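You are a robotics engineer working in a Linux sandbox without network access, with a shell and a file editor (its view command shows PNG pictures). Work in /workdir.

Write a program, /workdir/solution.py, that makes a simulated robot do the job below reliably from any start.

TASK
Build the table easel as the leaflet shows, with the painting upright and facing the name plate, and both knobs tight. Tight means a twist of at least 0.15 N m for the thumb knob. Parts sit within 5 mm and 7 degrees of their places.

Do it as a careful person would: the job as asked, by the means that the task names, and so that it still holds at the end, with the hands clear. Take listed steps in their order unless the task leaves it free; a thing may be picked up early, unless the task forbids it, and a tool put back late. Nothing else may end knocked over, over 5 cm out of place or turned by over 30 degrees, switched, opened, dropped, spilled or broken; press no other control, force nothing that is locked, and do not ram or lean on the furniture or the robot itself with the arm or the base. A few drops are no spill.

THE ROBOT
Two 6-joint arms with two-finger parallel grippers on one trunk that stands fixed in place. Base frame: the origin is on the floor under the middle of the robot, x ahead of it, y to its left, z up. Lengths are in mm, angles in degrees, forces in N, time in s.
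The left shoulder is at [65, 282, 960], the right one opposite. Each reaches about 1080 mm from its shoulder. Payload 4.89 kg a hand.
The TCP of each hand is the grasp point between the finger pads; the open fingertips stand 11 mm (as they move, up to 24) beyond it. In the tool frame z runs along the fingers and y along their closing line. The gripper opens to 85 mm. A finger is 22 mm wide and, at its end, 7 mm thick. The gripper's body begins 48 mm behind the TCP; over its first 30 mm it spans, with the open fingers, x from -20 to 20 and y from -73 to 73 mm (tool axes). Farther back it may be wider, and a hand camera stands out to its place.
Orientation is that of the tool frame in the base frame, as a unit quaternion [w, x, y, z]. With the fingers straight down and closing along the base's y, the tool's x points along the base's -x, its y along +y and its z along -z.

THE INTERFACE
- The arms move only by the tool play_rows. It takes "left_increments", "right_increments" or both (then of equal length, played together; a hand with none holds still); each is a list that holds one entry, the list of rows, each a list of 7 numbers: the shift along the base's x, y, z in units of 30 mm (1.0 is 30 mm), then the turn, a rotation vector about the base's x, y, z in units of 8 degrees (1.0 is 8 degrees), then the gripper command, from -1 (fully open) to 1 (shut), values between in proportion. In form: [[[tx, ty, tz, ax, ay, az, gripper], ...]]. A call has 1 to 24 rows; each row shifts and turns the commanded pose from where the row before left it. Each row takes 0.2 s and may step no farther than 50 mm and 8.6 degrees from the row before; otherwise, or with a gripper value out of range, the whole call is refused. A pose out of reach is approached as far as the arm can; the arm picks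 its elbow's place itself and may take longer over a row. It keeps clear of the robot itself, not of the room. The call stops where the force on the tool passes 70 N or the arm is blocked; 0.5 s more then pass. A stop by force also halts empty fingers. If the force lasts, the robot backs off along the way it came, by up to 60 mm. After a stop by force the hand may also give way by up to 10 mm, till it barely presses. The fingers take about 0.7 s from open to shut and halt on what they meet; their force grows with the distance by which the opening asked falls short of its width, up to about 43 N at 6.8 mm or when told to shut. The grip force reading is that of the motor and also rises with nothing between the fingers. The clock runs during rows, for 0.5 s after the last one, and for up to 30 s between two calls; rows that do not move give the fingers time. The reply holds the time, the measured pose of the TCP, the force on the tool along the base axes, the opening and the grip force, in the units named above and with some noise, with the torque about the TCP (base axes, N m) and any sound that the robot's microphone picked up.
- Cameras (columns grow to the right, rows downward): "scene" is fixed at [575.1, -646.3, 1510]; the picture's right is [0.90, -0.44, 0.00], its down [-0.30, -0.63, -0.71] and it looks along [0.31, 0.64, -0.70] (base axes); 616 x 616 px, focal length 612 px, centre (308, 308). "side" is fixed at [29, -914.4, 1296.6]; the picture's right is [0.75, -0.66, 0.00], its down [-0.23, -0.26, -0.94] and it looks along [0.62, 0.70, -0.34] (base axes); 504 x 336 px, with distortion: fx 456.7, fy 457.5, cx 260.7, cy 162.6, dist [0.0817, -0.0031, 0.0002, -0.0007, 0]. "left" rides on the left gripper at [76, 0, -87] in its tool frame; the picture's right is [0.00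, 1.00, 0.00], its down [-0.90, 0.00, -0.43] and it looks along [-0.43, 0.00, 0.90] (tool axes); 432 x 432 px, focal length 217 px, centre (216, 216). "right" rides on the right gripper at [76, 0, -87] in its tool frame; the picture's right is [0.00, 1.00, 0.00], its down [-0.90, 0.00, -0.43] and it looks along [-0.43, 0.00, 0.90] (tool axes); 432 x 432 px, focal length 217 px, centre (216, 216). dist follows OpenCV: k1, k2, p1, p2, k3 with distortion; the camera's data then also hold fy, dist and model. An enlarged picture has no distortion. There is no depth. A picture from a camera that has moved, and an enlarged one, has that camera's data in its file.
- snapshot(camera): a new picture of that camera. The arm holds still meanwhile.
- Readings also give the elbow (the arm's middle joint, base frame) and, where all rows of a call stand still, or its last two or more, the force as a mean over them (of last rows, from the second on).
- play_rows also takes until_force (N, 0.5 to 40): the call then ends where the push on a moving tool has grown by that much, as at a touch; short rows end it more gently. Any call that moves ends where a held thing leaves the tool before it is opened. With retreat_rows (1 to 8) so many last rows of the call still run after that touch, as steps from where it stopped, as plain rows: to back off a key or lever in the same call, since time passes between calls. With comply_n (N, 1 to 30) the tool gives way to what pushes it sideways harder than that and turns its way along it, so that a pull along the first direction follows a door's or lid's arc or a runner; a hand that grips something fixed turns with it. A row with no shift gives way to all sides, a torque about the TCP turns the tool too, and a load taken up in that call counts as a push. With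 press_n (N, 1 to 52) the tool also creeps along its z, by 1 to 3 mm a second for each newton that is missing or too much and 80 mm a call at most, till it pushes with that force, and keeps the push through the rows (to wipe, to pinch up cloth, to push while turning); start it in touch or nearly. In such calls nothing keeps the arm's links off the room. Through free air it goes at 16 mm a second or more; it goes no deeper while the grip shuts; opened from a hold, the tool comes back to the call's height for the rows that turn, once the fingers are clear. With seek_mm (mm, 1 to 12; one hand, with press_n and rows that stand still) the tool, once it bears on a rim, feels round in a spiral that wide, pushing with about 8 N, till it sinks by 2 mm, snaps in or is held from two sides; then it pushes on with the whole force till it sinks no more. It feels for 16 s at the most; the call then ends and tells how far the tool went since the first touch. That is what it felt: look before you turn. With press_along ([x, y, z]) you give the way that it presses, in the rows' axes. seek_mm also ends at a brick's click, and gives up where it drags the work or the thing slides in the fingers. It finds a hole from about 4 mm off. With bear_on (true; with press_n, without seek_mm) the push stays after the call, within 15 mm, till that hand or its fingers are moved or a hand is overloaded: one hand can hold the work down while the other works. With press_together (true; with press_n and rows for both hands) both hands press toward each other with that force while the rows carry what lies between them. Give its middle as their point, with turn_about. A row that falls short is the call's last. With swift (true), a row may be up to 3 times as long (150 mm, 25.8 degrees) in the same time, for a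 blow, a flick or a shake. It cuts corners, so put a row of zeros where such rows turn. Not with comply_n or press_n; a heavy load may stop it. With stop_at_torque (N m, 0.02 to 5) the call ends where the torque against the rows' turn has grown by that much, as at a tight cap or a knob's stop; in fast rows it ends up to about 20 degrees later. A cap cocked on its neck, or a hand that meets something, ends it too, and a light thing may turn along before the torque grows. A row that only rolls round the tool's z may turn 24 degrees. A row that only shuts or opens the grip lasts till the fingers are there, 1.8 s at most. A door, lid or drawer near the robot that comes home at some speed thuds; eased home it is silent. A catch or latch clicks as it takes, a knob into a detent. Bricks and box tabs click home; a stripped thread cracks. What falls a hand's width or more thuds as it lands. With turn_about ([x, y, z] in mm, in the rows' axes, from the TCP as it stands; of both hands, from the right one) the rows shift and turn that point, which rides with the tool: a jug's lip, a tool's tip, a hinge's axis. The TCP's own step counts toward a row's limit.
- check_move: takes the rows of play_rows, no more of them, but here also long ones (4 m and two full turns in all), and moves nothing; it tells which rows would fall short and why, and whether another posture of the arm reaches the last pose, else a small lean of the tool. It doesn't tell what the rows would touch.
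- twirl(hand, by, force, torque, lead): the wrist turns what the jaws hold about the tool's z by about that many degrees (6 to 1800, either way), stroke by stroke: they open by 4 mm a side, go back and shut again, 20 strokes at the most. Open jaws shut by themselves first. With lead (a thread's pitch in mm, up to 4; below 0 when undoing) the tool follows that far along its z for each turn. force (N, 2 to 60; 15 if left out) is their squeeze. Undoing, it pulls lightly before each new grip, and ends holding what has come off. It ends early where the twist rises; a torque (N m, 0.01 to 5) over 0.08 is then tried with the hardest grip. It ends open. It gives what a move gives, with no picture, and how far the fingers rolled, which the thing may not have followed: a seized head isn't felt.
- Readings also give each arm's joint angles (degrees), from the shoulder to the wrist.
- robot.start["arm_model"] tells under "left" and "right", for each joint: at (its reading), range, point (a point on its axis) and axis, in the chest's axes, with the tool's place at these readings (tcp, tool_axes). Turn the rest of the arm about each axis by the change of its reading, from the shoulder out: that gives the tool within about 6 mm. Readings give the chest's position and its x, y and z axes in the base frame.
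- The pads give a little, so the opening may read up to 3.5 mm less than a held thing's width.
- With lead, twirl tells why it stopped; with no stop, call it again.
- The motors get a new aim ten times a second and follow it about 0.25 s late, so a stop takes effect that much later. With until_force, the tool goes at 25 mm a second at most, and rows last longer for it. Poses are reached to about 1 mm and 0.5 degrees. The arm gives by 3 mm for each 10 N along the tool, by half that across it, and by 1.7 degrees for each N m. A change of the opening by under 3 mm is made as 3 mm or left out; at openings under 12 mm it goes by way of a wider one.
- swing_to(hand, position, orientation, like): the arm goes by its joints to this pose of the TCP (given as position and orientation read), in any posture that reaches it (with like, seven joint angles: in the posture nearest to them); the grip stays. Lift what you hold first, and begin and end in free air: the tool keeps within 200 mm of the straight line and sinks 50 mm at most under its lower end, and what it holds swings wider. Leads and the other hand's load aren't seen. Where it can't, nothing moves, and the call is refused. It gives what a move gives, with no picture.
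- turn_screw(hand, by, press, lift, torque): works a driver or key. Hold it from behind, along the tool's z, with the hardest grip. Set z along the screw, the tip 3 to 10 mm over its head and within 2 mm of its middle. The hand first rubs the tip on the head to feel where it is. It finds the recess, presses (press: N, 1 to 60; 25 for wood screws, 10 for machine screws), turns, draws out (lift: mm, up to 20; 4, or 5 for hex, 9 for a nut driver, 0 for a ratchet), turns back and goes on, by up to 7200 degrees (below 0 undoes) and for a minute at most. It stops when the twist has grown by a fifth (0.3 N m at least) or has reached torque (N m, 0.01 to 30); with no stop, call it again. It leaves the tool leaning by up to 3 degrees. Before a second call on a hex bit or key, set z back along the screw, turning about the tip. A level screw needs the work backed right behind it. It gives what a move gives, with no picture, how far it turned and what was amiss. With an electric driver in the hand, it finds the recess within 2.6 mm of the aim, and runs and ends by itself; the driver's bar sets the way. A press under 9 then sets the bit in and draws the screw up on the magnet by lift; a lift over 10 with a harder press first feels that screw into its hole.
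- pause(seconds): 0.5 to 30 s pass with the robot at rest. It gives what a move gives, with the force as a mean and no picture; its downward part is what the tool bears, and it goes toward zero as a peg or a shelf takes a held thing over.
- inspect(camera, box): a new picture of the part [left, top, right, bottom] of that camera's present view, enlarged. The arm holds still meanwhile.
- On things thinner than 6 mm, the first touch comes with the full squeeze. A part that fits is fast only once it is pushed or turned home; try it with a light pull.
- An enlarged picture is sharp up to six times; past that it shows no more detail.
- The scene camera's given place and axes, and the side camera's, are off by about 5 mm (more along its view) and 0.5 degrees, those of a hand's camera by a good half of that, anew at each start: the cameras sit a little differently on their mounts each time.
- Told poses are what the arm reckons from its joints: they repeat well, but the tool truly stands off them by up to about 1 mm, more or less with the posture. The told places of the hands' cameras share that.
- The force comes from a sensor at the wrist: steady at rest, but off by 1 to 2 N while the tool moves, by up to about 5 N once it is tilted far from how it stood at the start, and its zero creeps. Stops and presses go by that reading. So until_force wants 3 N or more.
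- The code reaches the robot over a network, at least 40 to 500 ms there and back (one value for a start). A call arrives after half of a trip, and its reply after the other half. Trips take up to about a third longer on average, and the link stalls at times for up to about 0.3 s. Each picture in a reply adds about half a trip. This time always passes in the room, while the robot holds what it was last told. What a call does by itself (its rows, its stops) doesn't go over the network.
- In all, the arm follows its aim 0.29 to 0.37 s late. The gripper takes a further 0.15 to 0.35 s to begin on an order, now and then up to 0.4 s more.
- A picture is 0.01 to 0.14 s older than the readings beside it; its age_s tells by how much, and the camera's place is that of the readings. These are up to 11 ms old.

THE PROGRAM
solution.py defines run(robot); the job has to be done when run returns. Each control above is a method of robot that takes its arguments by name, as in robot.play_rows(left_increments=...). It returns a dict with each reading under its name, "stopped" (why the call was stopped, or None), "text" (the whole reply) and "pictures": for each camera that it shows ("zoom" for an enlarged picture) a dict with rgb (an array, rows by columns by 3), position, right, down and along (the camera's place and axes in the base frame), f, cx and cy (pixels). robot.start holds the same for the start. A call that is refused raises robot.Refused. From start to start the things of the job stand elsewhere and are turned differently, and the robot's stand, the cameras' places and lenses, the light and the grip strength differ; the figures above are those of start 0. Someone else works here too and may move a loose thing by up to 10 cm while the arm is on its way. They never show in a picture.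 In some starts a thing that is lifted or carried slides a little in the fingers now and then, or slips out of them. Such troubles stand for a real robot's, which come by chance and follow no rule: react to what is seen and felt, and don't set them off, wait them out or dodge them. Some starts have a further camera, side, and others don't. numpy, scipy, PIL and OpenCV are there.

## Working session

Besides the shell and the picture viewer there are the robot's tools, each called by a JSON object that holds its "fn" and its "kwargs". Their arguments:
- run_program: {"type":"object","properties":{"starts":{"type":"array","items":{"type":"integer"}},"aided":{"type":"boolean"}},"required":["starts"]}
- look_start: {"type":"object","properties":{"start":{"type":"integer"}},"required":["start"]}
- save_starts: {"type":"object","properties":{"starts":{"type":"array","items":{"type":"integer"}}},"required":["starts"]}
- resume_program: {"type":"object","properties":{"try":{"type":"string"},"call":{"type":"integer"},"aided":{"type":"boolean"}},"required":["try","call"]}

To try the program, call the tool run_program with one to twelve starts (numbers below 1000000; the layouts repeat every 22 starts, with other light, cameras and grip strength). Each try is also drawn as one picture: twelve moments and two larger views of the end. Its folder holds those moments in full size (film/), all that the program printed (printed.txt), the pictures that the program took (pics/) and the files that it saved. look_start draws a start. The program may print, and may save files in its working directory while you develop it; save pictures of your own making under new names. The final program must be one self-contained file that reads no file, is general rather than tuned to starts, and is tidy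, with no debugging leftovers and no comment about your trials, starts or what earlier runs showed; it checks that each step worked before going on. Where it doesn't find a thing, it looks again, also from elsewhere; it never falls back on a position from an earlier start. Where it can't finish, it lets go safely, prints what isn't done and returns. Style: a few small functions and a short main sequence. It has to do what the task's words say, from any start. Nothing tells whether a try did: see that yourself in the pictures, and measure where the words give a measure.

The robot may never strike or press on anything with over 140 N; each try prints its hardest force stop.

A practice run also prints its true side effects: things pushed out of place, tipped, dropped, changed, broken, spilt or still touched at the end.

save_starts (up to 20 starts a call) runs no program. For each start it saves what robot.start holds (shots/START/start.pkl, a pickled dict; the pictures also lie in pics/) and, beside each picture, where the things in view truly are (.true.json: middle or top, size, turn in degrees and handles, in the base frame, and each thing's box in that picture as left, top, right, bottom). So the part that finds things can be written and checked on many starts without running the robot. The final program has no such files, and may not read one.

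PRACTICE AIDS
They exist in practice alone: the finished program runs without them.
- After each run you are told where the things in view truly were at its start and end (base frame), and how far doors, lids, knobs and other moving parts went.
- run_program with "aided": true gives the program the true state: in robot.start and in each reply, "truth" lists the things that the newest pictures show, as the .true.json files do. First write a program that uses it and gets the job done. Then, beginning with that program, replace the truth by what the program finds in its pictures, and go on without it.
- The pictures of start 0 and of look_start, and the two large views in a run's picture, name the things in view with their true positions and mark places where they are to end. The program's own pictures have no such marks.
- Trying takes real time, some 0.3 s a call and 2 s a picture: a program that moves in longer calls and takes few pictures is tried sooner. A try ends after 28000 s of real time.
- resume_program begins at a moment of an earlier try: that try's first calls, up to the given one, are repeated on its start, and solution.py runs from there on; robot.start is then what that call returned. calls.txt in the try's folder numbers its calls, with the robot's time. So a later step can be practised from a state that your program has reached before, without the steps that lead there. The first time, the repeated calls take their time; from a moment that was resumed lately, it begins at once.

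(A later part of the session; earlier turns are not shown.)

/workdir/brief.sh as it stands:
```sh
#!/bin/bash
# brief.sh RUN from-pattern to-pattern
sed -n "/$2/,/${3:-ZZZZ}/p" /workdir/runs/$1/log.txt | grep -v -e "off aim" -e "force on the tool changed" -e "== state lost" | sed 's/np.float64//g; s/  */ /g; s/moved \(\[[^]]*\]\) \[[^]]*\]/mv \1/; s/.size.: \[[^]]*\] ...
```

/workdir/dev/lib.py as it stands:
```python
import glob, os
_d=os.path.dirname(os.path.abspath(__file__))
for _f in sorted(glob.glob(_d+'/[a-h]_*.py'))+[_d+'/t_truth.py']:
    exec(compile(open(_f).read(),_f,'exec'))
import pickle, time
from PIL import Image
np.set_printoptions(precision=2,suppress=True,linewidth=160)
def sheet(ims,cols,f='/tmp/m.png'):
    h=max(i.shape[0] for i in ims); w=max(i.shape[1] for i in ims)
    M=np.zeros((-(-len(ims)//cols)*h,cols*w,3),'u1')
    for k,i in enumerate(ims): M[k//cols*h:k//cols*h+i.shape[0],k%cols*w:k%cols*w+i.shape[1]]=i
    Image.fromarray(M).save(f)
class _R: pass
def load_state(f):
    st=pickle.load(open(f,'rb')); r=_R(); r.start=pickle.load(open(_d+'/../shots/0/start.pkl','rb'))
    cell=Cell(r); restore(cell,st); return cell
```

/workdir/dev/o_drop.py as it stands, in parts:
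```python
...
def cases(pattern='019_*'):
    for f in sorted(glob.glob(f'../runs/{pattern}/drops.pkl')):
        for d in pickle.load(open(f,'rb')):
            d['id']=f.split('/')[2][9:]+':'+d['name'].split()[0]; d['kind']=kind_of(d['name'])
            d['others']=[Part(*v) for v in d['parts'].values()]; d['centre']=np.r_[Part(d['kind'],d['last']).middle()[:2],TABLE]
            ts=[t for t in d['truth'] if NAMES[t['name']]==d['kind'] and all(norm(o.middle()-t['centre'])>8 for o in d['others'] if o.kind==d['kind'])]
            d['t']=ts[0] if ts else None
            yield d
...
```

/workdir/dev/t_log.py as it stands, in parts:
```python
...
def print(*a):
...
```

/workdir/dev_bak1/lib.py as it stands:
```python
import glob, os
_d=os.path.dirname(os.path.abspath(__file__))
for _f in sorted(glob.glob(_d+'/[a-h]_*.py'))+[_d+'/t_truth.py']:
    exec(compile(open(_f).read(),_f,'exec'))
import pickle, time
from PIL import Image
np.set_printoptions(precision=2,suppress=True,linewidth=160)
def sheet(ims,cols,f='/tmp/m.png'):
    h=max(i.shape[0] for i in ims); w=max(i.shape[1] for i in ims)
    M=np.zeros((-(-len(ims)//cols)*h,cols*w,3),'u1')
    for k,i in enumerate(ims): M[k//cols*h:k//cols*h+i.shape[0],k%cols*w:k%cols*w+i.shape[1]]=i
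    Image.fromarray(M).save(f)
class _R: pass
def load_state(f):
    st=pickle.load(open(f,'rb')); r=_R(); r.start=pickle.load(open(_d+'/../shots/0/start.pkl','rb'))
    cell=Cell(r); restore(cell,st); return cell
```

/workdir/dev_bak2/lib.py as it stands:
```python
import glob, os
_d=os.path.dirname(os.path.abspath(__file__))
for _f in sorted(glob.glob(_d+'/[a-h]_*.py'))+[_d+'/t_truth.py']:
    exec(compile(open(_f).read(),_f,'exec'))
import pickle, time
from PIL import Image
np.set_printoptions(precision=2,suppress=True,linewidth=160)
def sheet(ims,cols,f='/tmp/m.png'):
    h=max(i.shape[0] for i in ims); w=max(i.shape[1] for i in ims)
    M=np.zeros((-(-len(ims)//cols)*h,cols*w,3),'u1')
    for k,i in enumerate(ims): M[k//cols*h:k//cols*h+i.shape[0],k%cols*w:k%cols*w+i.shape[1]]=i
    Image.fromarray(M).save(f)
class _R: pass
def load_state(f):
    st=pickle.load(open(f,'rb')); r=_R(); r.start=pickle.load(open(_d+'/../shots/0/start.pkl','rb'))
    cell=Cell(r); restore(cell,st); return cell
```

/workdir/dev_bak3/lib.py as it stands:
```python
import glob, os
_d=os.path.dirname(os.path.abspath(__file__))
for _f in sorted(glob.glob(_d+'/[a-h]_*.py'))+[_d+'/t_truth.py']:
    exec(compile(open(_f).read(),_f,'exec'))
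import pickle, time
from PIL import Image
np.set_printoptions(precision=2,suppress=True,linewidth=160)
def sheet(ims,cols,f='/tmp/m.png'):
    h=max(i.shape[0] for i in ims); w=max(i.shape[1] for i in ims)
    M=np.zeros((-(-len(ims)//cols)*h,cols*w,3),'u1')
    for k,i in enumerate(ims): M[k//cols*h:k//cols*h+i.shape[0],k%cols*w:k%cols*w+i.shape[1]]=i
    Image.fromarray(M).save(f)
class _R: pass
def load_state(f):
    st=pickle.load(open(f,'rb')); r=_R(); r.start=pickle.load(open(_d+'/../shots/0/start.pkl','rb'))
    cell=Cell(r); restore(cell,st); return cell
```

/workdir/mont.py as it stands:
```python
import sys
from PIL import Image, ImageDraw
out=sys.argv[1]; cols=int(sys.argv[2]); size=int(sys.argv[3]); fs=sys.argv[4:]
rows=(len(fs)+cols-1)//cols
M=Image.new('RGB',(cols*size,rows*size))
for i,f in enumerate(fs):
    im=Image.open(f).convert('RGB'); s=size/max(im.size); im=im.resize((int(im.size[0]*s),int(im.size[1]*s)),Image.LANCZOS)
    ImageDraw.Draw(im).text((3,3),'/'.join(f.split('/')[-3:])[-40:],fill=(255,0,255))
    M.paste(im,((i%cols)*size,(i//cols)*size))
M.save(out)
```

{"fn": "run_program", "kwargs": {"starts": [6,17,9,67,69,36,47,40,24,26,38,27], "aided": true}}

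```text
start 6: the program ran to its end; ended at 1218 s after 498 calls; force stops 0; side effects: none; picture: runs/020_start6/film.png
truly, at the start (base frame, mm): easel base middle [864.0, -64.0, 755.0], turned -83.0 degrees; easel post middle [875.0, 229.0, 839.0], turned -98.0 degrees; collar middle [969.0, -42.0, 750.0], turned 66.0 degrees; easel post middle [860.0, 120.0, 839.0], turned -98.0 degrees; collar middle [963.0, 117.0, 750.0], turned -137.0 degrees; easel ledge middle [725.0, 23.0, 749.0], turned 76.0 degrees; panel painting middle [952.0, -377.0, 791.0], turned -86.0 degrees; clamp bar middle [774.0, 275.0, 748.0], turned -102.0 degrees; top rail middle [736.0, -295.0, 746.0], turned 43.0 degrees; sun crest middle [867.0, 175.0, 787.0], turned -98.0 degrees; stamped name plate middle [883.0, -383.0, 765.0], turned -86.0 degrees; thumb knob middle [682.0, -534.0, 750.0], turned -170.0 degrees; thumb knob middle [891.0, -242.0, 750.0], turned -90.0 degrees; panel block middle [918.0, -380.0, 749.0], turned -86.0 degrees; post block middle [867.0, 175.0, 753.0], turned -98.0 degrees
truly, at the end (base frame, mm): easel base middle [726.0, -19.0, 755.0], turned -79.0 degrees; easel post middle [749.0, -104.0, 839.0], turned -82.0 degrees; collar middle [716.0, 69.0, 780.0], turned 11.0 degrees; easel post middle [716.0, 69.0, 839.0], turned -82.0 degrees; collar middle [749.0, -104.0, 780.0], turned -80.0 degrees; easel ledge middle [733.0, -17.0, 799.0], turned 101.0 degrees; panel painting middle [733.0, -18.0, 841.0], turned -79.0 degrees; clamp bar middle [733.0, -17.0, 885.0], turned 101.0 degrees; top rail middle [732.0, -17.0, 918.0], turned 101.0 degrees; sun crest middle [732.0, -17.0, 945.0], turned -79.0 degrees; stamped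 name plate middle [689.0, -26.0, 777.0], turned -79.0 degrees; thumb knob middle [749.0, -104.0, 934.0], turned -67.0 degrees; thumb knob middle [716.0, 69.0, 934.0], turned -4.0 degrees
Trying again: the crest slipped out of the fingers.
Trying again: the plate slipped out of the fingers.
The easel is built.

start 17: the program ran to its end; ended at 1038 s after 351 calls; force stops 0; side effects: none; picture: runs/020_start17/film.png
truly, at the start (base frame, mm): easel base middle [930.0, 90.0, 755.0], turned 174.0 degrees; easel post middle [904.0, 361.0, 839.0], turned -89.0 degrees; collar middle [875.0, -12.0, 750.0], turned 117.0 degrees; easel post middle [906.0, 252.0, 839.0], turned -89.0 degrees; collar middle [652.0, 183.0, 750.0], turned -92.0 degrees; easel ledge middle [688.0, -4.0, 749.0], turned -93.0 degrees; panel painting middle [871.0, -195.0, 791.0], turned -126.0 degrees; clamp bar middle [720.0, 321.0, 748.0], turned -132.0 degrees; top rail middle [687.0, -305.0, 746.0], turned 81.0 degrees; sun crest middle [905.0, 307.0, 787.0], turned -89.0 degrees; stamped name plate middle [814.0, -154.0, 765.0], turned -126.0 degrees; thumb knob middle [803.0, -35.0, 750.0], turned -143.0 degrees; thumb knob middle [802.0, -387.0, 750.0], turned 57.0 degrees; panel block middle [843.0, -174.0, 749.0], turned -126.0 degrees
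truly, at the end (base frame, mm): easel base middle [684.0, 0.0, 755.0], turned -114.0 degrees; easel post middle [726.0, 77.0, 839.0], turned -117.0 degrees; collar middle [727.0, 77.0, 780.0], turned 155.0 degrees; easel post middle [654.0, -83.0, 839.0], turned -115.0 degrees; collar middle [654.0, -83.0, 780.0], turned -114.0 degrees; easel ledge middle [690.0, -3.0, 799.0], turned 66.0 degrees; panel painting middle [690.0, -2.0, 841.0], turned -114.0 degrees; clamp bar middle [690.0, -3.0, 885.0], turned -114.0 degrees; top rail middle [691.0, -3.0, 918.0], turned 66.0 degrees; sun crest middle [690.0, -3.0, 945.0], turned -114.0 degrees; stamped name plate middle [650.0, 15.0, 777.0], turned -114.0 degrees; thumb knob middle [654.0, -83.0, 934.0], turned -168.0 degrees; thumb knob middle [726.0, 77.0, 934.0], turned 102.0 degrees
Trying again: the base is not where it was.
The easel is built.

start 9: the program ran to its end; ended at 557 s after 249 calls; force stops 0; side effects: none; picture: runs/020_start9/film.png
truly, at the start (base frame, mm): easel base middle [793.0, -10.0, 755.0], turned 96.0 degrees; easel post middle [880.0, 315.0, 839.0], turned -107.0 degrees; collar middle [940.0, 36.0, 750.0], turned -105.0 degrees; easel post middle [848.0, 210.0, 839.0], turned -107.0 degrees; collar middle [908.0, 116.0, 750.0], turned -84.0 degrees; easel ledge middle [678.0, 24.0, 749.0], turned 92.0 degrees; panel painting middle [877.0, -259.0, 791.0], turned -86.0 degrees; clamp bar middle [731.0, 327.0, 748.0], turned -61.0 degrees; top rail middle [634.0, -288.0, 746.0], turned 85.0 degrees; sun crest middle [864.0, 263.0, 787.0], turned -107.0 degrees; stamped name plate middle [807.0, -264.0, 765.0], turned -86.0 degrees; thumb knob middle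 [994.0, -7.0, 750.0], turned 174.0 degrees; thumb knob middle [689.0, -126.0, 750.0], turned -102.0 degrees; post block middle [864.0, 263.0, 753.0], turned -107.0 degrees; panel block middle [842.0, -261.0, 749.0], turned -86.0 degrees
truly, at the end (base frame, mm): easel base middle [719.0, -60.0, 755.0], turned 78.0 degrees; easel post middle [731.0, 28.0, 839.0], turned -102.0 degrees; collar middle [940.0, 36.0, 750.0], turned -105.0 degrees; easel post middle [841.0, 26.0, 747.0], turned 28.0 degrees; collar middle [908.0, 116.0, 750.0], turned -84.0 degrees; easel ledge middle [649.0, 200.0, 749.0], turned 90.0 degrees; panel painting middle [877.0, -259.0, 791.0], turned -86.0 degrees; clamp bar middle [731.0, 327.0, 748.0], turned -61.0 degrees; top rail middle [634.0, -288.0, 746.0], turned 85.0 degrees; sun crest middle [864.0, 263.0, 787.0], turned -107.0 degrees; stamped name plate middle [807.0, -264.0, 765.0], turned -86.0 degrees; thumb knob middle [994.0, -7.0, 750.0], turned 174.0 degrees; thumb knob middle [624.0, -50.0, 750.0], turned -104.0 degrees
Trying again: the base is not where it was.
Trying again: the post slipped out of the fingers.
Trying again: the post is not where it was.
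Trying again: the post is not where it was.
Trying again: the post is not where it was.
Trying again: the post is not where it was.
Trying again: the post is not where it was.
Not done: post 2, collar 1, collar 2, ledge, painting, bar, rail, knob 1, knob 2, crest, plate (the same step went wrong five times).

start 67: the program ran to its end; ended at 491 s after 223 calls; force stops 0; side effects: easel post0 on the floor; picture: runs/020_start67/film.png
truly, at the start (base frame, mm): easel base middle [864.0, 183.0, 755.0], turned 180.0 degrees; easel post middle [876.0, 416.0, 839.0], turned -85.0 degrees; collar middle [956.0, 352.0, 750.0], turned 113.0 degrees; easel post middle [886.0, 307.0, 839.0], turned -85.0 degrees; collar middle [721.0, 305.0, 750.0], turned 60.0 degrees; easel ledge middle [696.0, 137.0, 749.0], turned -88.0 degrees; panel painting middle [894.0, -77.0, 791.0], turned -79.0 degrees; clamp bar middle [686.0, 487.0, 748.0], turned 80.0 degrees; top rail middle [632.0, 127.0, 746.0], turned 92.0 degrees; sun crest middle [881.0, 361.0, 787.0], turned -85.0 degrees; stamped name plate middle [826.0, -90.0, 765.0], turned -79.0 degrees; thumb knob middle [700.0, -38.0, 750.0], turned -98.0 degrees; thumb knob middle [884.0, -252.0, 750.0], turned -74.0 degrees; panel block middle [860.0, -83.0, 749.0], turned -79.0 degrees
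truly, at the end (base frame, mm): easel base middle [720.0, 138.0, 755.0], turned 135.0 degrees; easel post middle [440.0, 400.0, 93.0], turned -90.0 degrees; collar middle [956.0, 352.0, 750.0], turned 113.0 degrees; easel post middle [653.0, 196.0, 839.0], turned -135.0 degrees; collar middle [721.0, 305.0, 750.0], turned 60.0 degrees; easel ledge middle [625.0, -127.0, 749.0], turned -90.0 degrees; panel painting middle [894.0, -77.0, 791.0], turned -79.0 degrees; clamp bar middle [686.0, 487.0, 748.0], turned 80.0 degrees; top rail middle [749.0, -126.0, 746.0], turned 90.0 degrees; sun crest middle [881.0, 361.0, 787.0], turned -85.0 degrees; stamped name plate middle [826.0, -90.0, 765.0], turned -79.0 degrees; thumb knob middle [700.0, -38.0, 750.0], turned -98.0 degrees; thumb knob middle [884.0, -252.0, 750.0], turned -74.0 degrees
Trying again: the post slipped out of the fingers.
Trying again: the post is not where it was.
Trying again: the post is not where it was.
Trying again: the post is not where it was.
Trying again: the post is not where it was.
Trying again: the post is not where it was.
Not done: post 2, collar 1, collar 2, ledge, painting, bar, rail, knob 1, knob 2, crest, plate (the same step went wrong five times).

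start 69: the program ran to its end; ended at 1156 s after 454 calls; force stops 0; side effects: none; picture: runs/020_start69/film.png
truly, at the start (base frame, mm): easel base middle [811.0, 48.0, 755.0], turned -77.0 degrees; easel post middle [911.0, 403.0, 839.0], turned -96.0 degrees; collar middle [713.0, 397.0, 750.0], turned -68.0 degrees; easel post middle [899.0, 293.0, 839.0], turned -96.0 degrees; collar middle [701.0, 260.0, 750.0], turned -85.0 degrees; easel ledge middle [1006.0, -2.0, 749.0], turned 100.0 degrees; panel painting middle [895.0, -189.0, 791.0], turned -90.0 degrees; clamp bar middle [825.0, 488.0, 748.0], turned 8.0 degrees; top rail middle [732.0, -206.0, 746.0], turned 110.0 degrees; sun crest middle [905.0, 348.0, 787.0], turned -96.0 degrees; stamped name plate middle [825.0, -189.0, 765.0], turned -90.0 degrees; thumb knob middle [969.0, -284.0, 750.0], turned 154.0 degrees; thumb knob middle [683.0, -399.0, 750.0], turned 11.0 degrees; post block middle [905.0, 348.0, 753.0], turned -96.0 degrees; panel block middle [860.0, -189.0, 749.0], turned -90.0 degrees
truly, at the end (base frame, mm): easel base middle [703.0, 39.0, 755.0], turned -79.0 degrees; easel post middle [692.0, 127.0, 839.0], turned -81.0 degrees; collar middle [727.0, -46.0, 780.0], turned -79.0 degrees; easel post middle [727.0, -46.0, 839.0], turned -81.0 degrees; collar middle [692.0, 127.0, 780.0], turned -79.0 degrees; easel ledge middle [710.0, 40.0, 799.0], turned -79.0 degrees; panel painting middle [710.0, 39.0, 841.0], turned -78.0 degrees; clamp bar middle [710.0, 40.0, 885.0], turned -79.0 degrees; top rail middle [710.0, 41.0, 918.0], turned -79.0 degrees; sun crest middle [709.0, 41.0, 945.0], turned 102.0 degrees; stamped name plate middle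 [841.0, -238.0, 761.0], turned -80.0 degrees; thumb knob middle [692.0, 127.0, 934.0], turned -130.0 degrees; thumb knob middle [727.0, -46.0, 934.0], turned 78.0 degrees
Trying again: the bar slipped out of the fingers.
Trying again: the plate slipped out of the fingers.
Trying again: the plate is not where it was.
Trying again: the plate is not where it was.
Trying again: the plate is not where it was.
Trying again: the plate is not where it was.
Not done: plate (the same step went wrong five times).

start 36: the program ran to its end; ended at 370 s after 138 calls; force stops 0; side effects: none; picture: runs/020_start36/film.png
truly, at the start (base frame, mm): easel base middle [803.0, 2.0, 755.0], turned -91.0 degrees; easel post middle [903.0, 307.0, 839.0], turned -98.0 degrees; collar middle [655.0, -142.0, 750.0], turned -136.0 degrees; easel post middle [888.0, 198.0, 839.0], turned -98.0 degrees; collar middle [687.0, 32.0, 750.0], turned 180.0 degrees; easel ledge middle [976.0, -22.0, 749.0], turned 97.0 degrees; panel painting middle [863.0, -301.0, 791.0], turned -76.0 degrees; clamp bar middle [744.0, 366.0, 748.0], turned 97.0 degrees; top rail middle [701.0, -383.0, 746.0], turned -77.0 degrees; sun crest middle [896.0, 253.0, 787.0], turned -98.0 degrees; stamped name plate middle [795.0, -318.0, 765.0], turned -76.0 degrees; thumb knob middle [903.0, -474.0, 750.0], turned 130.0 degrees; thumb knob middle [967.0, -357.0, 750.0], turned -14.0 degrees
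truly, at the end (base frame, mm): easel base middle [782.0, 2.0, 755.0], turned -78.0 degrees; easel post middle [770.0, 89.0, 839.0], turned -78.0 degrees; collar middle [762.0, 34.0, 780.0], turned -89.0 degrees; easel post middle [808.0, -83.0, 839.0], turned -77.0 degrees; collar middle [809.0, -82.0, 780.0], turned -167.0 degrees; easel ledge middle [976.0, -22.0, 749.0], turned 97.0 degrees; panel painting middle [863.0, -301.0, 791.0], turned -76.0 degrees; clamp bar middle [744.0, 366.0, 748.0], turned 97.0 degrees; top rail middle [701.0, -383.0, 746.0], turned -77.0 degrees; sun crest middle [896.0, 253.0, 787.0], turned -98.0 degrees; stamped name plate middle [795.0, -318.0, 765.0], turned -76.0 degrees; thumb knob middle [903.0, -474.0, 750.0], turned 130.0 degrees; thumb knob middle [967.0, -357.0, 750.0], turned -14.0 degrees
Trying again: the collar slipped out of the fingers.
Not done: collar 2, ledge, painting, bar, rail, knob 1, knob 2, crest, plate (not found: collar 2).

start 47: the program ran to its end; ended at 970 s after 338 calls; force stops 0; side effects: none; picture: runs/020_start47/film.png
truly, at the start (base frame, mm): easel base middle [811.0, 48.0, 755.0], turned -77.0 degrees; easel post middle [911.0, 403.0, 839.0], turned -96.0 degrees; collar middle [713.0, 397.0, 750.0], turned -68.0 degrees; easel post middle [899.0, 294.0, 839.0], turned -96.0 degrees; collar middle [700.0, 260.0, 750.0], turned -85.0 degrees; easel ledge middle [1006.0, -1.0, 749.0], turned 100.0 degrees; panel painting middle [895.0, -189.0, 791.0], turned -90.0 degrees; clamp bar middle [825.0, 488.0, 748.0], turned 8.0 degrees; top rail middle [732.0, -206.0, 746.0], turned 110.0 degrees; sun crest middle [905.0, 348.0, 787.0], turned -96.0 degrees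; stamped name plate middle [825.0, -189.0, 765.0], turned -90.0 degrees; thumb knob middle [969.0, -283.0, 750.0], turned 154.0 degrees; thumb knob middle [683.0, -399.0, 750.0], turned 11.0 degrees; panel block middle [860.0, -189.0, 749.0], turned -90.0 degrees; post block middle [905.0, 348.0, 753.0], turned -96.0 degrees
truly, at the end (base frame, mm): easel base middle [741.0, 19.0, 755.0], turned -62.0 degrees; easel post middle [706.0, 100.0, 839.0], turned -65.0 degrees; collar middle [706.0, 100.0, 780.0], turned -63.0 degrees; easel post middle [788.0, -56.0, 839.0], turned -154.0 degrees; collar middle [787.0, -56.0, 780.0], turned -63.0 degrees; easel ledge middle [747.0, 22.0, 799.0], turned -62.0 degrees; panel painting middle [747.0, 22.0, 841.0], turned -62.0 degrees; clamp bar middle [747.0, 22.0, 885.0], turned -62.0 degrees; top rail middle [747.0, 21.0, 918.0], turned 118.0 degrees; sun crest middle [747.0, 22.0, 945.0], turned 118.0 degrees; stamped name plate middle [708.0, 2.0, 777.0], turned -63.0 degrees; thumb knob middle [706.0, 100.0, 934.0], turned -114.0 degrees; thumb knob middle [788.0, -56.0, 934.0], turned -81.0 degrees
The easel is built.

start 40: the program ran to its end; ended at 949 s after 377 calls; force stops 0; side effects: none; picture: runs/020_start40/film.png
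truly, at the start (base frame, mm): easel base middle [808.0, 30.0, 755.0], turned -3.0 degrees; easel post middle [801.0, 268.0, 839.0], turned -95.0 degrees; collar middle [721.0, 350.0, 750.0], turned 96.0 degrees; easel post middle [792.0, 158.0, 839.0], turned -95.0 degrees; collar middle [904.0, 131.0, 750.0], turned -24.0 degrees; easel ledge middle [625.0, -27.0, 749.0], turned -90.0 degrees; panel painting middle [907.0, -234.0, 791.0], turned -68.0 degrees; clamp bar middle [1058.0, 183.0, 748.0], turned 81.0 degrees; top rail middle [626.0, -311.0, 746.0], turned -98.0 degrees; sun crest middle [797.0, 213.0, 787.0], turned -95.0 degrees; stamped name plate middle [842.0, -260.0, 765.0], turned -68.0 degrees; thumb knob middle [740.0, -177.0, 750.0], turned -53.0 degrees; thumb knob middle [733.0, -354.0, 750.0], turned 74.0 degrees; panel block middle [875.0, -247.0, 749.0], turned -68.0 degrees; post block middle [797.0, 213.0, 753.0], turned -95.0 degrees
truly, at the end (base frame, mm): easel base middle [781.0, -18.0, 755.0], turned -46.0 degrees; easel post middle [847.0, -77.0, 839.0], turned -138.0 degrees; collar middle [847.0, -77.0, 780.0], turned 134.0 degrees; easel post middle [725.0, 50.0, 839.0], turned -139.0 degrees; collar middle [725.0, 50.0, 780.0], turned -46.0 degrees; easel ledge middle [786.0, -13.0, 799.0], turned 134.0 degrees; panel painting middle [786.0, -13.0, 841.0], turned -46.0 degrees; clamp bar middle [786.0, -13.0, 885.0], turned 134.0 degrees; top rail middle [786.0, -13.0, 918.0], turned 134.0 degrees; sun crest middle [785.0, -13.0, 945.0], turned -45.0 degrees; stamped name plate middle [754.0, -44.0, 777.0], turned -46.0 degrees; thumb knob middle [847.0, -77.0, 934.0], turned -121.0 degrees; thumb knob middle [725.0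, 50.0, 934.0], turned -4.0 degrees
The easel is built.

start 24: the program ran to its end; ended at 441 s after 200 calls; force stops 0; side effects: none; picture: runs/020_start24/film.png
truly, at the start (base frame, mm): easel base middle [846.0, 145.0, 755.0], turned -52.0 degrees; easel post middle [980.0, 458.0, 839.0], turned -104.0 degrees; collar middle [701.0, 347.0, 750.0], turned -126.0 degrees; easel post middle [954.0, 351.0, 839.0], turned -104.0 degrees; collar middle [619.0, 175.0, 750.0], turned 65.0 degrees; easel ledge middle [686.0, 170.0, 749.0], turned -95.0 degrees; panel painting middle [858.0, -151.0, 791.0], turned -116.0 degrees; clamp bar middle [810.0, 492.0, 748.0], turned 86.0 degrees; top rail middle [667.0, -135.0, 746.0], turned 107.0 degrees; sun crest middle [967.0, 404.0, 787.0], turned -104.0 degrees; stamped name plate middle [794.0, -120.0, 765.0], turned -116.0 degrees; thumb knob middle [988.0, -85.0, 750.0], turned -134.0 degrees; thumb knob middle [821.0, -312.0, 750.0], turned 45.0 degrees; panel block middle [826.0, -136.0, 749.0], turned -116.0 degrees; post block middle [967.0, 404.0, 753.0], turned -104.0 degrees
truly, at the end (base frame, mm): easel base middle [741.0, 81.0, 755.0], turned -66.0 degrees; easel post middle [711.0, 167.0, 839.0], turned -66.0 degrees; collar middle [711.0, 166.0, 780.0], turned -156.0 degrees; easel post middle [782.0, 4.0, 839.0], turned -67.0 degrees; collar middle [783.0, 4.0, 780.0], turned 113.0 degrees; easel ledge middle [734.0, 113.0, 860.0], turned 113.0 degrees; panel painting middle [858.0, -151.0, 791.0], turned -116.0 degrees; clamp bar middle [810.0, 492.0, 748.0], turned 86.0 degrees; top rail middle [667.0, -135.0, 746.0], turned 107.0 degrees; sun crest middle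 [967.0, 404.0, 787.0], turned -104.0 degrees; stamped name plate middle [794.0, -120.0, 765.0], turned -116.0 degrees; thumb knob middle [988.0, -85.0, 750.0], turned -134.0 degrees; thumb knob middle [821.0, -312.0, 750.0], turned 45.0 degrees
Trying again: the ledge is not in its seat.
Not done: ledge, painting, bar, rail, knob 1, knob 2, crest, plate (not found: ledge).

start 26: the program ran to its end; ended at 1137 s after 437 calls; force stops 0; side effects: none; picture: runs/020_start26/film.png
truly, at the start (base frame, mm): easel base middle [916.0, 110.0, 755.0], turned 101.0 degrees; easel post middle [833.0, 411.0, 839.0], turned -75.0 degrees; collar middle [947.0, 480.0, 750.0], turned 148.0 degrees; easel post middle [861.0, 305.0, 839.0], turned -75.0 degrees; collar middle [953.0, 353.0, 750.0], turned -22.0 degrees; easel ledge middle [751.0, 100.0, 749.0], turned -107.0 degrees; panel painting middle [866.0, -118.0, 791.0], turned -62.0 degrees; clamp bar middle [692.0, 345.0, 748.0], turned 114.0 degrees; top rail middle [680.0, -212.0, 746.0], turned 98.0 degrees; sun crest middle [847.0, 358.0, 787.0], turned -75.0 degrees; stamped name plate middle [804.0, -151.0, 765.0], turned -62.0 degrees; thumb knob middle [988.0, -136.0, 750.0], turned -94.0 degrees; thumb knob middle [833.0, -302.0, 750.0], turned 171.0 degrees; post block middle [847.0, 358.0, 753.0], turned -75.0 degrees
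truly, at the end (base frame, mm): easel base middle [702.0, 102.0, 755.0], turned 129.0 degrees; easel post middle [751.0, 29.0, 839.0], turned -143.0 degrees; collar middle [640.0, 166.0, 780.0], turned 129.0 degrees; easel post middle [640.0, 165.0, 839.0], turned -142.0 degrees; collar middle [751.0, 29.0, 780.0], turned -51.0 degrees; easel ledge middle [695.0, 97.0, 799.0], turned 129.0 degrees; panel painting middle [696.0, 97.0, 841.0], turned 129.0 degrees; clamp bar middle [695.0, 97.0, 885.0], turned 129.0 degrees; top rail middle [696.0, 97.0, 918.0], turned 129.0 degrees; sun crest middle [695.0, 97.0, 945.0], turned -51.0 degrees; stamped name plate middle [731.0, 125.0, 777.0], turned 129.0 degrees; thumb knob middle [640.0, 165.0, 934.0], turned 169.0 degrees; thumb knob middle [750.0, 28.0, 934.0], turned 85.0 degrees
The easel is built.

start 38: the program ran to its end; ended at 1012 s after 396 calls; force stops 0; side effects: none; picture: runs/020_start38/film.png
truly, at the start (base frame, mm): easel base middle [801.0, -108.0, 755.0], turned -95.0 degrees; easel post middle [844.0, 287.0, 839.0], turned -87.0 degrees; collar middle [902.0, 112.0, 750.0], turned 107.0 degrees; easel post middle [849.0, 177.0, 839.0], turned -87.0 degrees; collar middle [928.0, 203.0, 750.0], turned -9.0 degrees; easel ledge middle [948.0, -118.0, 749.0], turned 94.0 degrees; panel painting middle [844.0, -332.0, 791.0], turned -76.0 degrees; clamp bar middle [681.0, 190.0, 748.0], turned -146.0 degrees; top rail middle [670.0, -142.0, 746.0], turned -105.0 degrees; sun crest middle [847.0, 232.0, 787.0], turned -87.0 degrees; stamped name plate middle [776.0, -349.0, 765.0], turned -76.0 degrees; thumb knob middle [869.0, -549.0, 750.0], turned -107.0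 degrees; thumb knob middle [926.0, -297.0, 750.0], turned -119.0 degrees; post block middle [847.0, 232.0, 753.0], turned -87.0 degrees; panel block middle [810.0, -340.0, 749.0], turned -76.0 degrees
truly, at the end (base frame, mm): easel base middle [780.0, -20.0, 755.0], turned -67.0 degrees; easel post middle [822.0, -98.0, 839.0], turned -158.0 degrees; collar middle [822.0, -98.0, 780.0], turned -156.0 degrees; easel post middle [752.0, 64.0, 839.0], turned -69.0 degrees; collar middle [752.0, 64.0, 780.0], turned 113.0 degrees; easel ledge middle [787.0, -17.0, 799.0], turned 114.0 degrees; panel painting middle [787.0, -17.0, 841.0], turned -66.0 degrees; clamp bar middle [787.0, -17.0, 885.0], turned 113.0 degrees; top rail middle [787.0, -17.0, 918.0], turned 114.0 degrees; sun crest middle [787.0, -17.0, 945.0], turned -67.0 degrees; stamped name plate middle [746.0, -35.0, 777.0], turned -67.0 degrees; thumb knob middle [752.0, 64.0, 934.0], turned 8.0 degrees; thumb knob middle [822.0, -98.0, 934.0], turned 128.0 degrees
The easel is built.

start 27: the program ran to its end; ended at 1003 s after 369 calls; force stops 0; side effects: none; picture: runs/020_start27/film.png
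truly, at the start (base frame, mm): easel base middle [883.0, 46.0, 755.0], turned -62.0 degrees; easel post middle [945.0, 414.0, 839.0], turned -75.0 degrees; collar middle [629.0, 138.0, 750.0], turned 141.0 degrees; easel post middle [974.0, 308.0, 839.0], turned -75.0 degrees; collar middle [767.0, 349.0, 750.0], turned 90.0 degrees; easel ledge middle [712.0, 118.0, 749.0], turned -79.0 degrees; panel painting middle [886.0, -222.0, 791.0], turned -77.0 degrees; clamp bar middle [897.0, 225.0, 748.0], turned -175.0 degrees; top rail middle [677.0, -199.0, 746.0], turned 112.0 degrees; sun crest middle [960.0, 361.0, 787.0], turned -75.0 degrees; stamped name plate middle [818.0, -238.0, 765.0], turned -77.0 degrees; thumb knob middle [958.0, -214.0, 750.0], turned -41.0 degrees; thumb knob middle [767.0, -388.0, 750.0], turned -5.0 degrees; panel block middle [852.0, -230.0, 749.0], turned -77.0 degrees
truly, at the end (base frame, mm): easel base middle [761.0, 0.0, 755.0], turned -62.0 degrees; easel post middle [808.0, -75.0, 839.0], turned -153.0 degrees; collar middle [726.0, 80.0, 780.0], turned 118.0 degrees; easel post middle [726.0, 81.0, 839.0], turned -64.0 degrees; collar middle [808.0, -75.0, 780.0], turned 118.0 degrees; easel ledge middle [767.0, 3.0, 799.0], turned 118.0 degrees; panel painting middle [767.0, 3.0, 841.0], turned -62.0 degrees; clamp bar middle [767.0, 3.0, 885.0], turned 118.0 degrees; top rail middle [766.0, 4.0, 918.0], turned 118.0 degrees; sun crest middle [767.0, 4.0, 945.0], turned -62.0 degrees; stamped name plate middle [728.0, -17.0, 777.0], turned -62.0 degrees; thumb knob middle [726.0, 81.0, 934.0], turned -137.0 degrees; thumb knob middle [808.0, -75.0, 934.0], turned -120.0 degrees
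Trying again: the ledge is not where it was.
The easel is built.
```

```bash
cd /workdir; ./brief.sh 020_start24 "state collar2" | head -50
```

```text
(no output)
```

```bash
cd /workdir; ./brief.sh 020_start67 "state post1" "stock" | head -30; grep -n "left the tool" runs/020_start*/calls.txt | cut -c1-200 | head; tail -3 runs/020_start67/calls.txt | cut -c1-300
```

```text
221 489.3 s play_rows
222 490.3 s play_rows
223 491.3 s play_rows
```

```bash
cd /workdir; grep -n "== state" runs/020_start24/log.txt; ./brief.sh 020_start24 "state collar 2" | head -50
```

```text
12:== state site call 41 t 103.3
24:== state post 1 call 62 t 136.3
39:== state post 2 call 83 t 171.5
51:== state collar 1 call 104 t 213.7
62:== state collar 2 call 127 t 265.0
95:== state lost43 call 169 t 346.9
== state collar 2 call 127 t 265.0
 pick ledge left lean 0 at [775. 300. 740.] 30
 fit#32 [131] t=277 locate ledge q=0.95 mv [0.01 0.06 0.07] err [-0. 0.05 0.07] yaw 29.9/-150.0 z[740.0, 758.0]
 fit#33 [133] t=280 take ledge q=0.53 mv [-1. 3.25 0.08] err [53. 30.31 0.15] yaw 29.8/-150.0 z[740.0, 758.0]
 fit#34 [139] t=292 sight_bearer post q=0.86 mv [-0.17 0.83 0.34] err [-0.69 1.09 0.34] yaw -67.0/-67.0 z[746.0, 932.0]
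 fit#35 [141] t=295 sight_bearer post q=0.78 mv [1.45 1.75 0.86] err [0.16 0.36 0.86] yaw -67.5/-68.0 z[746.0, 932.0]
 fit#36 [142] t=295 check_hold ledge q=0.57 mv [-0. -0.01 -0.55] err [ 23.5 -56.23 -0.62] yaw -66.7/113.0 z[953.0, 972.0]
  pecks 5.5
 fit#37 [148] t=311 check_hold ledge q=0.43 mv [-1.26 -0.52 -0.61] err [ 11.71 -32.37 -71.04] yaw -67.1/113.0 z[776.0, 950.0]
 shortfall 10.4
 fit#38 [151] t=315 check_hold ledge q=0.44 mv [-0.07 0.06 -0.13] err [ 12.56 -28.86 -65.29] yaw -67.4/113.0 z[774.0, 950.0]
 shortfall 10.6
 fit#39 [154] t=320 check_hold ledge q=0.38 mv [ 0.41 0.1 -0.19] err [ 13.44 -29.31 -71.03] yaw -66.9/113.0 z[773.0, 951.0]
 shortfall 11.0
 fit#40 [157] t=325 check_hold ledge q=0.37 mv [-0.92 -0.36 0.2 ] err [ 11.05 -28.22 -65.65] yaw -68.0/113.0 z[771.0, 950.0]
 shortfall 11.1
 fit#41 [162] t=335 locate ledge q=0.39 mv [ 0.2 5.21 -0.04] err [ 12.49 -24.47 -61.04] yaw -66.7/113.0 z[770.0, 951.0]
 fit#42 [164] t=337 locate ledge q=0.32 mv [ 3.26 -2.56 -0.03] err [ 15.54 -32.23 -61.03] yaw -66.4/113.0 z[770.0, 951.0]
Trying again: the ledge is not in its seat.
 TILTED {'name': 'easel ledge', 'centre': [734.0, 113.0, 860.0], 'yaw': 113.0, 'tilt': 50, 'foot_top_z': [770.0, 951.0]}
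 stock [((1.9), 'rail'), ((1.9), 'post 2'), ((1.7), 'painting'), ((1.6), 'knob 1')] 15 table [ 575. -502.5 1015.37 697.5 ]
Not done: ledge, painting, bar, rail, knob 1, knob 2, crest, plate (not found: ledge).
```

```bash
cd /workdir; ./brief.sh 020_start67 "state post 1" "stock" | head -30; ls runs/020_start67 | head -60 | tr '\n' ' '
```

```text
== state post 1 call 103 t 217.1
 pick post left lean 0 at [874.63 416.32 745.79] -85
 fit#20 [105] t=220 locate post q=0.20 mv [ 1.71 -0.03 -0. ] err [222.28 220.78 -0.22] yaw -87.3/-135.0 z[746.0, 932.0]
 fit#21 [107] t=222 locate post q=0.24 mv [5.01 0.31 0.02] err [225.65 221.1 -0.19] yaw -84.6/-135.0 z[746.0, 932.0]
Trying again: the post is not where it was.
 stock [((256.6), 'post 2'), ((1.9), 'rail'), ((1.7), 'painting'), ((1.7), 'crest')] 16 table [ 575. -505. 1000. 697.5]
calls.txt f002_ledge.jpg f003_ledge.jpg f004_ledge.jpg f005_rail.jpg f006_rail.jpg f007_rail.jpg f008_base.jpg f009_base.jpg f010_base.jpg f011_post.jpg f012_post.jpg f013_lost.jpg f014_post.jpg f015_post.jpg f016_base.jpg f017_post.jpg f018_post.jpg f019_post.jpg f020_post.jpg f021_post.jpg f022_lost.jpg f023_post.jpg f024_post.jpg f025_lost.jpg f026_post.jpg f027_post.jpg f028_lost.jpg f029_post.jpg f030_post.jpg f031_lost.jpg f032_post.jpg f033_post.jpg f034_lost.jpg film film.png fits.pkl log.txt pics printed.txt solution.py state_lost13.pkl state_lost22.pkl state_lost25.pkl state_lost28.pkl state_lost31.pkl state_lost34.pkl state_post1.pkl state_site.pkl 
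```

```bash
cd /workdir; cat runs/020_*/log.txt runs/018*/log.txt | grep "fit#" | sed 's/np.float64//g' | python -c "
import sys,re,collections,numpy as np
D=collections.defaultdict(list)
for l in sys.stdin:
    m=re.search(r't=\d+ (\w+) (\w+) q=([\d.]+) .*err \[([^\]]*)\]',l)
    if m:
        e=np.linalg.norm([float(x) for x in m[4].split()])
        D[m[1],m[2]].append((float(m[3]),e))
for k,v in sorted(D.items()):
    good=sorted(q for q,e in v if e<3.5); bad=sorted((q,round(e)) for q,e in v if e>=3.5)
    print(k,len(good),good[:4],'bad',bad[-5:])
"; for r in 9 67 69 36 6; do echo == $r; grep -B4 -A3 "slipped" runs/020_start$r/log.txt | grep -e pick -e stop -e TILT -e heard| cut -c1-210; done
```

```text
('check_hold', 'bar') 27 [0.92, 0.93, 0.93, 0.96] bad []
('check_hold', 'collar') 46 [0.63, 0.67, 0.69, 0.69] bad []
('check_hold', 'crest') 17 [0.72, 0.72, 0.77, 0.78] bad []
('check_hold', 'knob') 24 [0.86, 0.87, 0.87, 0.88] bad []
('check_hold', 'ledge') 26 [0.86, 0.92, 0.93, 0.94] bad [(0.37, 72), (0.38, 78), (0.43, 79), (0.44, 72), (0.57, 61)]
('check_hold', 'painting') 21 [0.83, 0.92, 0.92, 0.93] bad [(0.84, 17), (0.85, 13), (0.85, 14), (0.89, 4), (0.91, 4)]
('check_hold', 'plate') 47 [0.67, 0.78, 0.79, 0.81] bad []
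('check_hold', 'post') 55 [0.76, 0.76, 0.77, 0.79] bad []
('check_hold', 'rail') 25 [0.83, 0.84, 0.84, 0.85] bad []
('locate', 'bar') 18 [0.92, 0.93, 0.93, 0.95] bad [(0.69, 4), (0.76, 4), (0.8, 4)]
('locate', 'base') 30 [0.79, 0.8, 0.8, 0.8] bad []
('locate', 'collar') 45 [0.61, 0.64, 0.65, 0.66] bad []
('locate', 'crest') 18 [0.62, 0.68, 0.69, 0.69] bad [(0.25, 258), (0.25, 258), (0.25, 260), (0.3, 260), (0.31, 258)]
('locate', 'knob') 40 [0.71, 0.87, 0.89, 0.89] bad []
('locate', 'ledge') 33 [0.86, 0.87, 0.88, 0.9] bad [(0.32, 71), (0.39, 67)]
('locate', 'painting') 18 [0.9, 0.91, 0.93, 0.94] bad []
('locate', 'plate') 16 [0.82, 0.82, 0.84, 0.84] bad [(0.21, 56), (0.22, 51), (0.23, 51), (0.25, 50), (0.27, 52)]
('locate', 'post') 50 [0.78, 0.79, 0.81, 0.82] bad [(0.24, 316), (0.26, 257), (0.26, 316), (0.27, 256), (0.28, 257)]
('locate', 'rail') 19 [0.69, 0.76, 0.77, 0.83] bad []
('sight_bearer', 'base') 35 [0.69, 0.73, 0.74, 0.76] bad []
('sight_bearer', 'ledge') 10 [0.88, 0.89, 0.89, 0.91] bad []
('sight_bearer', 'post') 93 [0.68, 0.69, 0.7, 0.71] bad [(0.71, 4), (0.81, 4), (0.81, 5), (0.89, 4)]
('sight_bearer', 'rail') 28 [0.68, 0.69, 0.72, 0.74] bad []
('take', 'bar') 11 [0.9, 0.99, 1.0, 1.0] bad []
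('take', 'base') 14 [0.82, 0.83, 0.87, 0.88] bad [(0.22, 81), (0.28, 55)]
('take', 'collar') 24 [0.8, 0.88, 0.89, 0.89] bad []
('take', 'crest') 10 [0.82, 0.85, 0.86, 0.86] bad []
('take', 'knob') 22 [0.85, 0.87, 0.88, 0.89] bad []
('take', 'ledge') 19 [0.95, 0.97, 0.97, 0.98] bad [(0.24, 56), (0.26, 94), (0.53, 61)]
('take', 'painting') 9 [0.82, 0.84, 0.85, 0.87] bad []
('take', 'plate') 9 [0.83, 0.88, 0.88, 0.88] bad []
('take', 'post') 26 [0.73, 0.76, 0.76, 0.78] bad []
('take', 'rail') 10 [0.69, 0.78, 0.79, 0.83] bad []
== 9
      [88] stop: stopped in row 8 (left hand): the held thing left the tool; the comman F [0.0, -0.3, 0.4] M [0.04, 0.01, -0.01] op 0.0
   TILTED {'name': 'easel post', 'centre': [841.0, 26.0, 747.0], 'size': [14.0, 14.0, 186.0], 'yaw': 28.0, 'tilt': 90, 'foot_top_z': [740.0, 754.0]}
== 67
  pick post left lean 0 at [874.82 416.24 745.85] 95
      [63] stop: stopped in row 4 (left hand): the held thing left the tool; the comman F [0.2, 0.2, -0.5] M [-0.03, 0.02, 0.0] op 5.5
      [65] heard: ['heard: thud, thud']
== 69
      [184] stop: stopped in row 1 (left hand): the held thing left the tool; the comman F [0.8, 0.4, -0.3] M [-0.04, 0.11, -0.02] op 0.0
      [342] stop: stopped in row 8 (right hand): the held thing left the tool; the comma F [0.1, 0.2, -0.5] M [-0.07, -0.02, -0.06] op 0.0
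      [342] heard: ['heard: thud']
   TILTED {'name': 'stamped name plate', 'centre': [841.0, -238.0, 761.0], 'size': [70.0, 6.0, 34.0], 'yaw': -80.0, 'tilt': 90, 'foot_top_z': [758.0, 764.0]}
== 36
      [101] stop: stopped in row 14 (left hand): the held thing left the tool; the comma F [-1.2, -0.3, -1.4] M [0.05, -0.29, -0.03] op 0.0
      [101] heard: ['heard: thud']
== 6
      [359] stop: stopped in row 5 (left hand): the held thing left the tool; the comman F [0.8, 1.5, -0.1] M [-0.21, 0.13, -0.01] op 0.0
      [409] stop: stopped in row 8 (right hand): the held thing left the tool; the comma F [-0.8, 0.9, 0.5] M [-0.13, -0.1, -0.02] op 4.8
      [409] heard: ['heard: thud']
```

```bash
cd /workdir; python mont.py /tmp/m.png 3 560 runs/020_start67/f013_lost.jpg runs/020_start9/f0*_lost.jpg runs/020_start36/f0*_lost.jpg 2>&1 | tail -1; ls runs/020_start9/f0*lost.jpg runs/020_start36/f0*lost.jpg runs/020_start69/f0*lost.jpg; python mont.py /tmp/m.png 2 616 runs/020_start67/f013_lost.jpg $(ls runs/020_start9/f0*_lost.jpg | sed -n 2p) $(ls runs/020_start36/f0*_lost.jpg|head -1) $(ls runs/020_start69/f0*lost.jpg | sed -n 2p)
```

```text
runs/020_start36/f025_lost.jpg
runs/020_start69/f048_lost.jpg
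runs/020_start69/f083_lost.jpg
runs/020_start69/f086_lost.jpg
runs/020_start69/f089_lost.jpg
runs/020_start69/f092_lost.jpg
runs/020_start69/f095_lost.jpg
runs/020_start9/f007_lost.jpg
runs/020_start9/f016_lost.jpg
runs/020_start9/f025_lost.jpg
runs/020_start9/f028_lost.jpg
runs/020_start9/f031_lost.jpg
runs/020_start9/f034_lost.jpg
runs/020_start9/f037_lost.jpg
```

View /tmp/m.png

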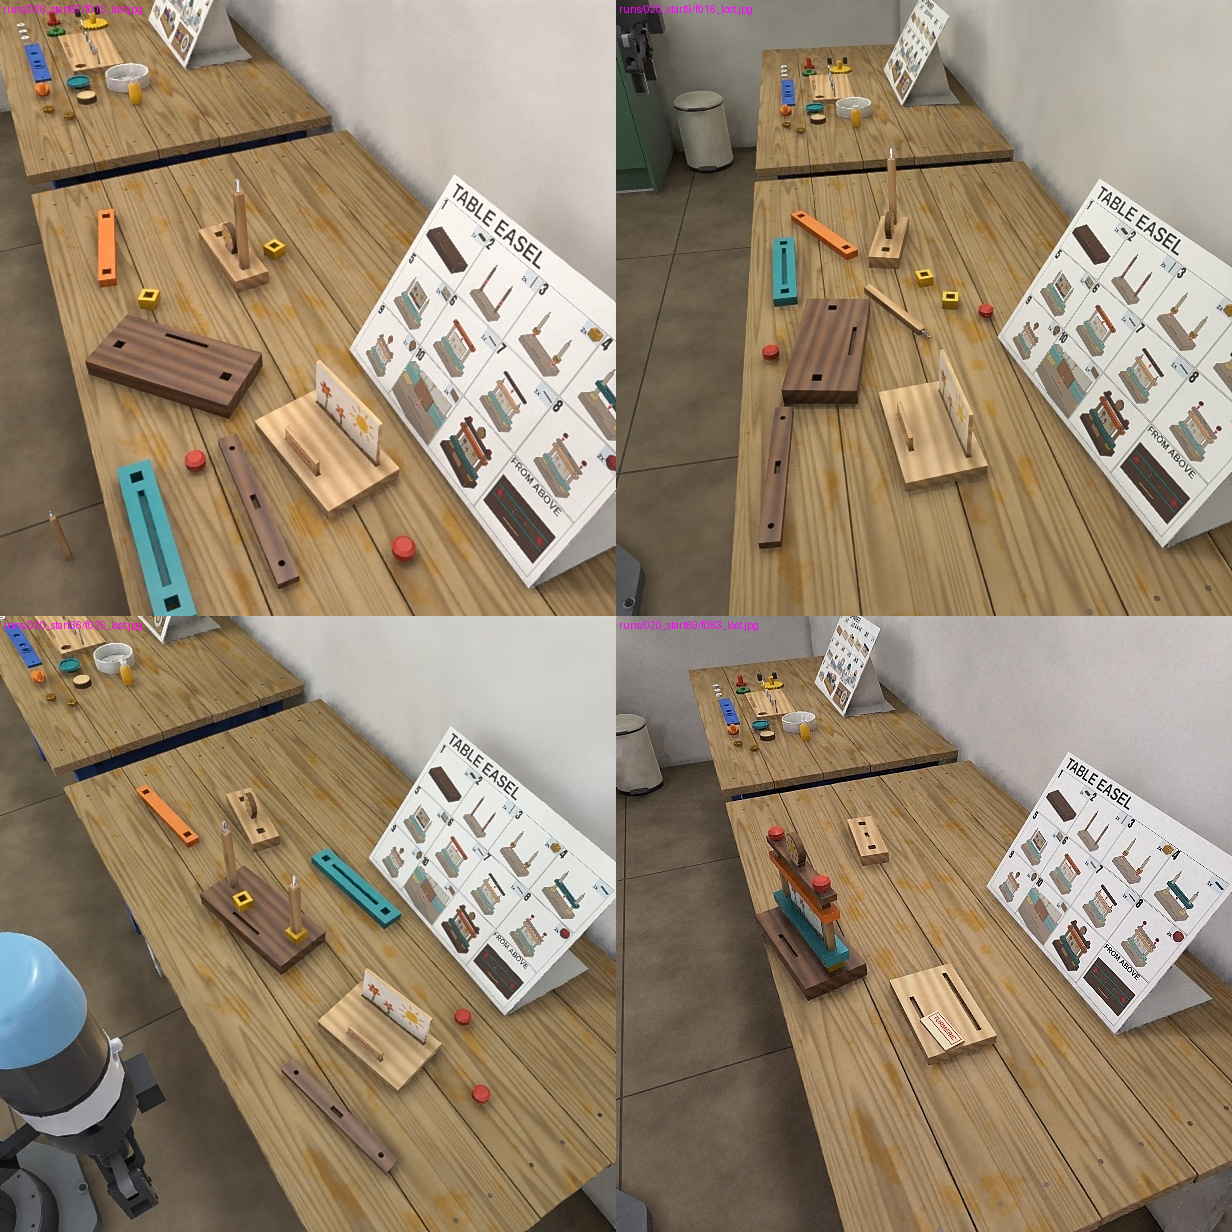

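```bash
cd /workdir; python mont.py /tmp/m.png 2 500 runs/020_start24/f033_ledge.jpg runs/020_start24/f036_ledge.jpg; cd dev; python - <<'E'
from o_drop import *
import collections
D=collections.defaultdict(list)
for d in cases():
    t=d['t']
    D[d['kind']].append('%s:%s/%s/%d'%(d['id'][:3],t and t['tilt'],t and int(t['foot_top_z'][0]-740),t and norm((t['centre']-d['centre'])[:2])) if t else d['id'][:3]+':none')
for k,v in D.items(): print(k,v)
E
```

```text
post ['100:90/18/109', '101:90/18/99', '102:102/-10/117', '103:90/0/67', '104:90/0/97', '105:90/0/82', '106:6/26/79', '107:80/0/22']
collar ['100:90/0/62', '101:90/0/37', '102:0/0/36', '103:0/0/80', '104:0/0/15', '105:0/0/21', '107:180/0/241']
knob ['100:180/0/127', '101:180/0/40', '103:180/0/123', '104:180/0/107', '106:129/-5/28', '107:95/24/61']
bar ['100:10/11/32', '103:90/0/49', '104:0/0/54', '105:14/0/36', '107:26/0/20']
rail ['100:12/15/66', '102:0/30/47', '103:47/15/61', '104:93/6/55', '106:14/1/53', '107:168/16/39']
plate ['101:0/0/22', '102:0/30/60', '103:90/0/112', '104:90/0/56', '105:0/0/67', '106:0/0/65', '107:90/0/78']
painting ['101:0/0/85', '102:0/42/98', '103:90/0/86', '104:0/30/98', '105:77/2/39', '106:87/9/138', '107:93/0/94']
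ledge ['103:2/27/38', '104:0/30/31', '106:9/0/50']
```

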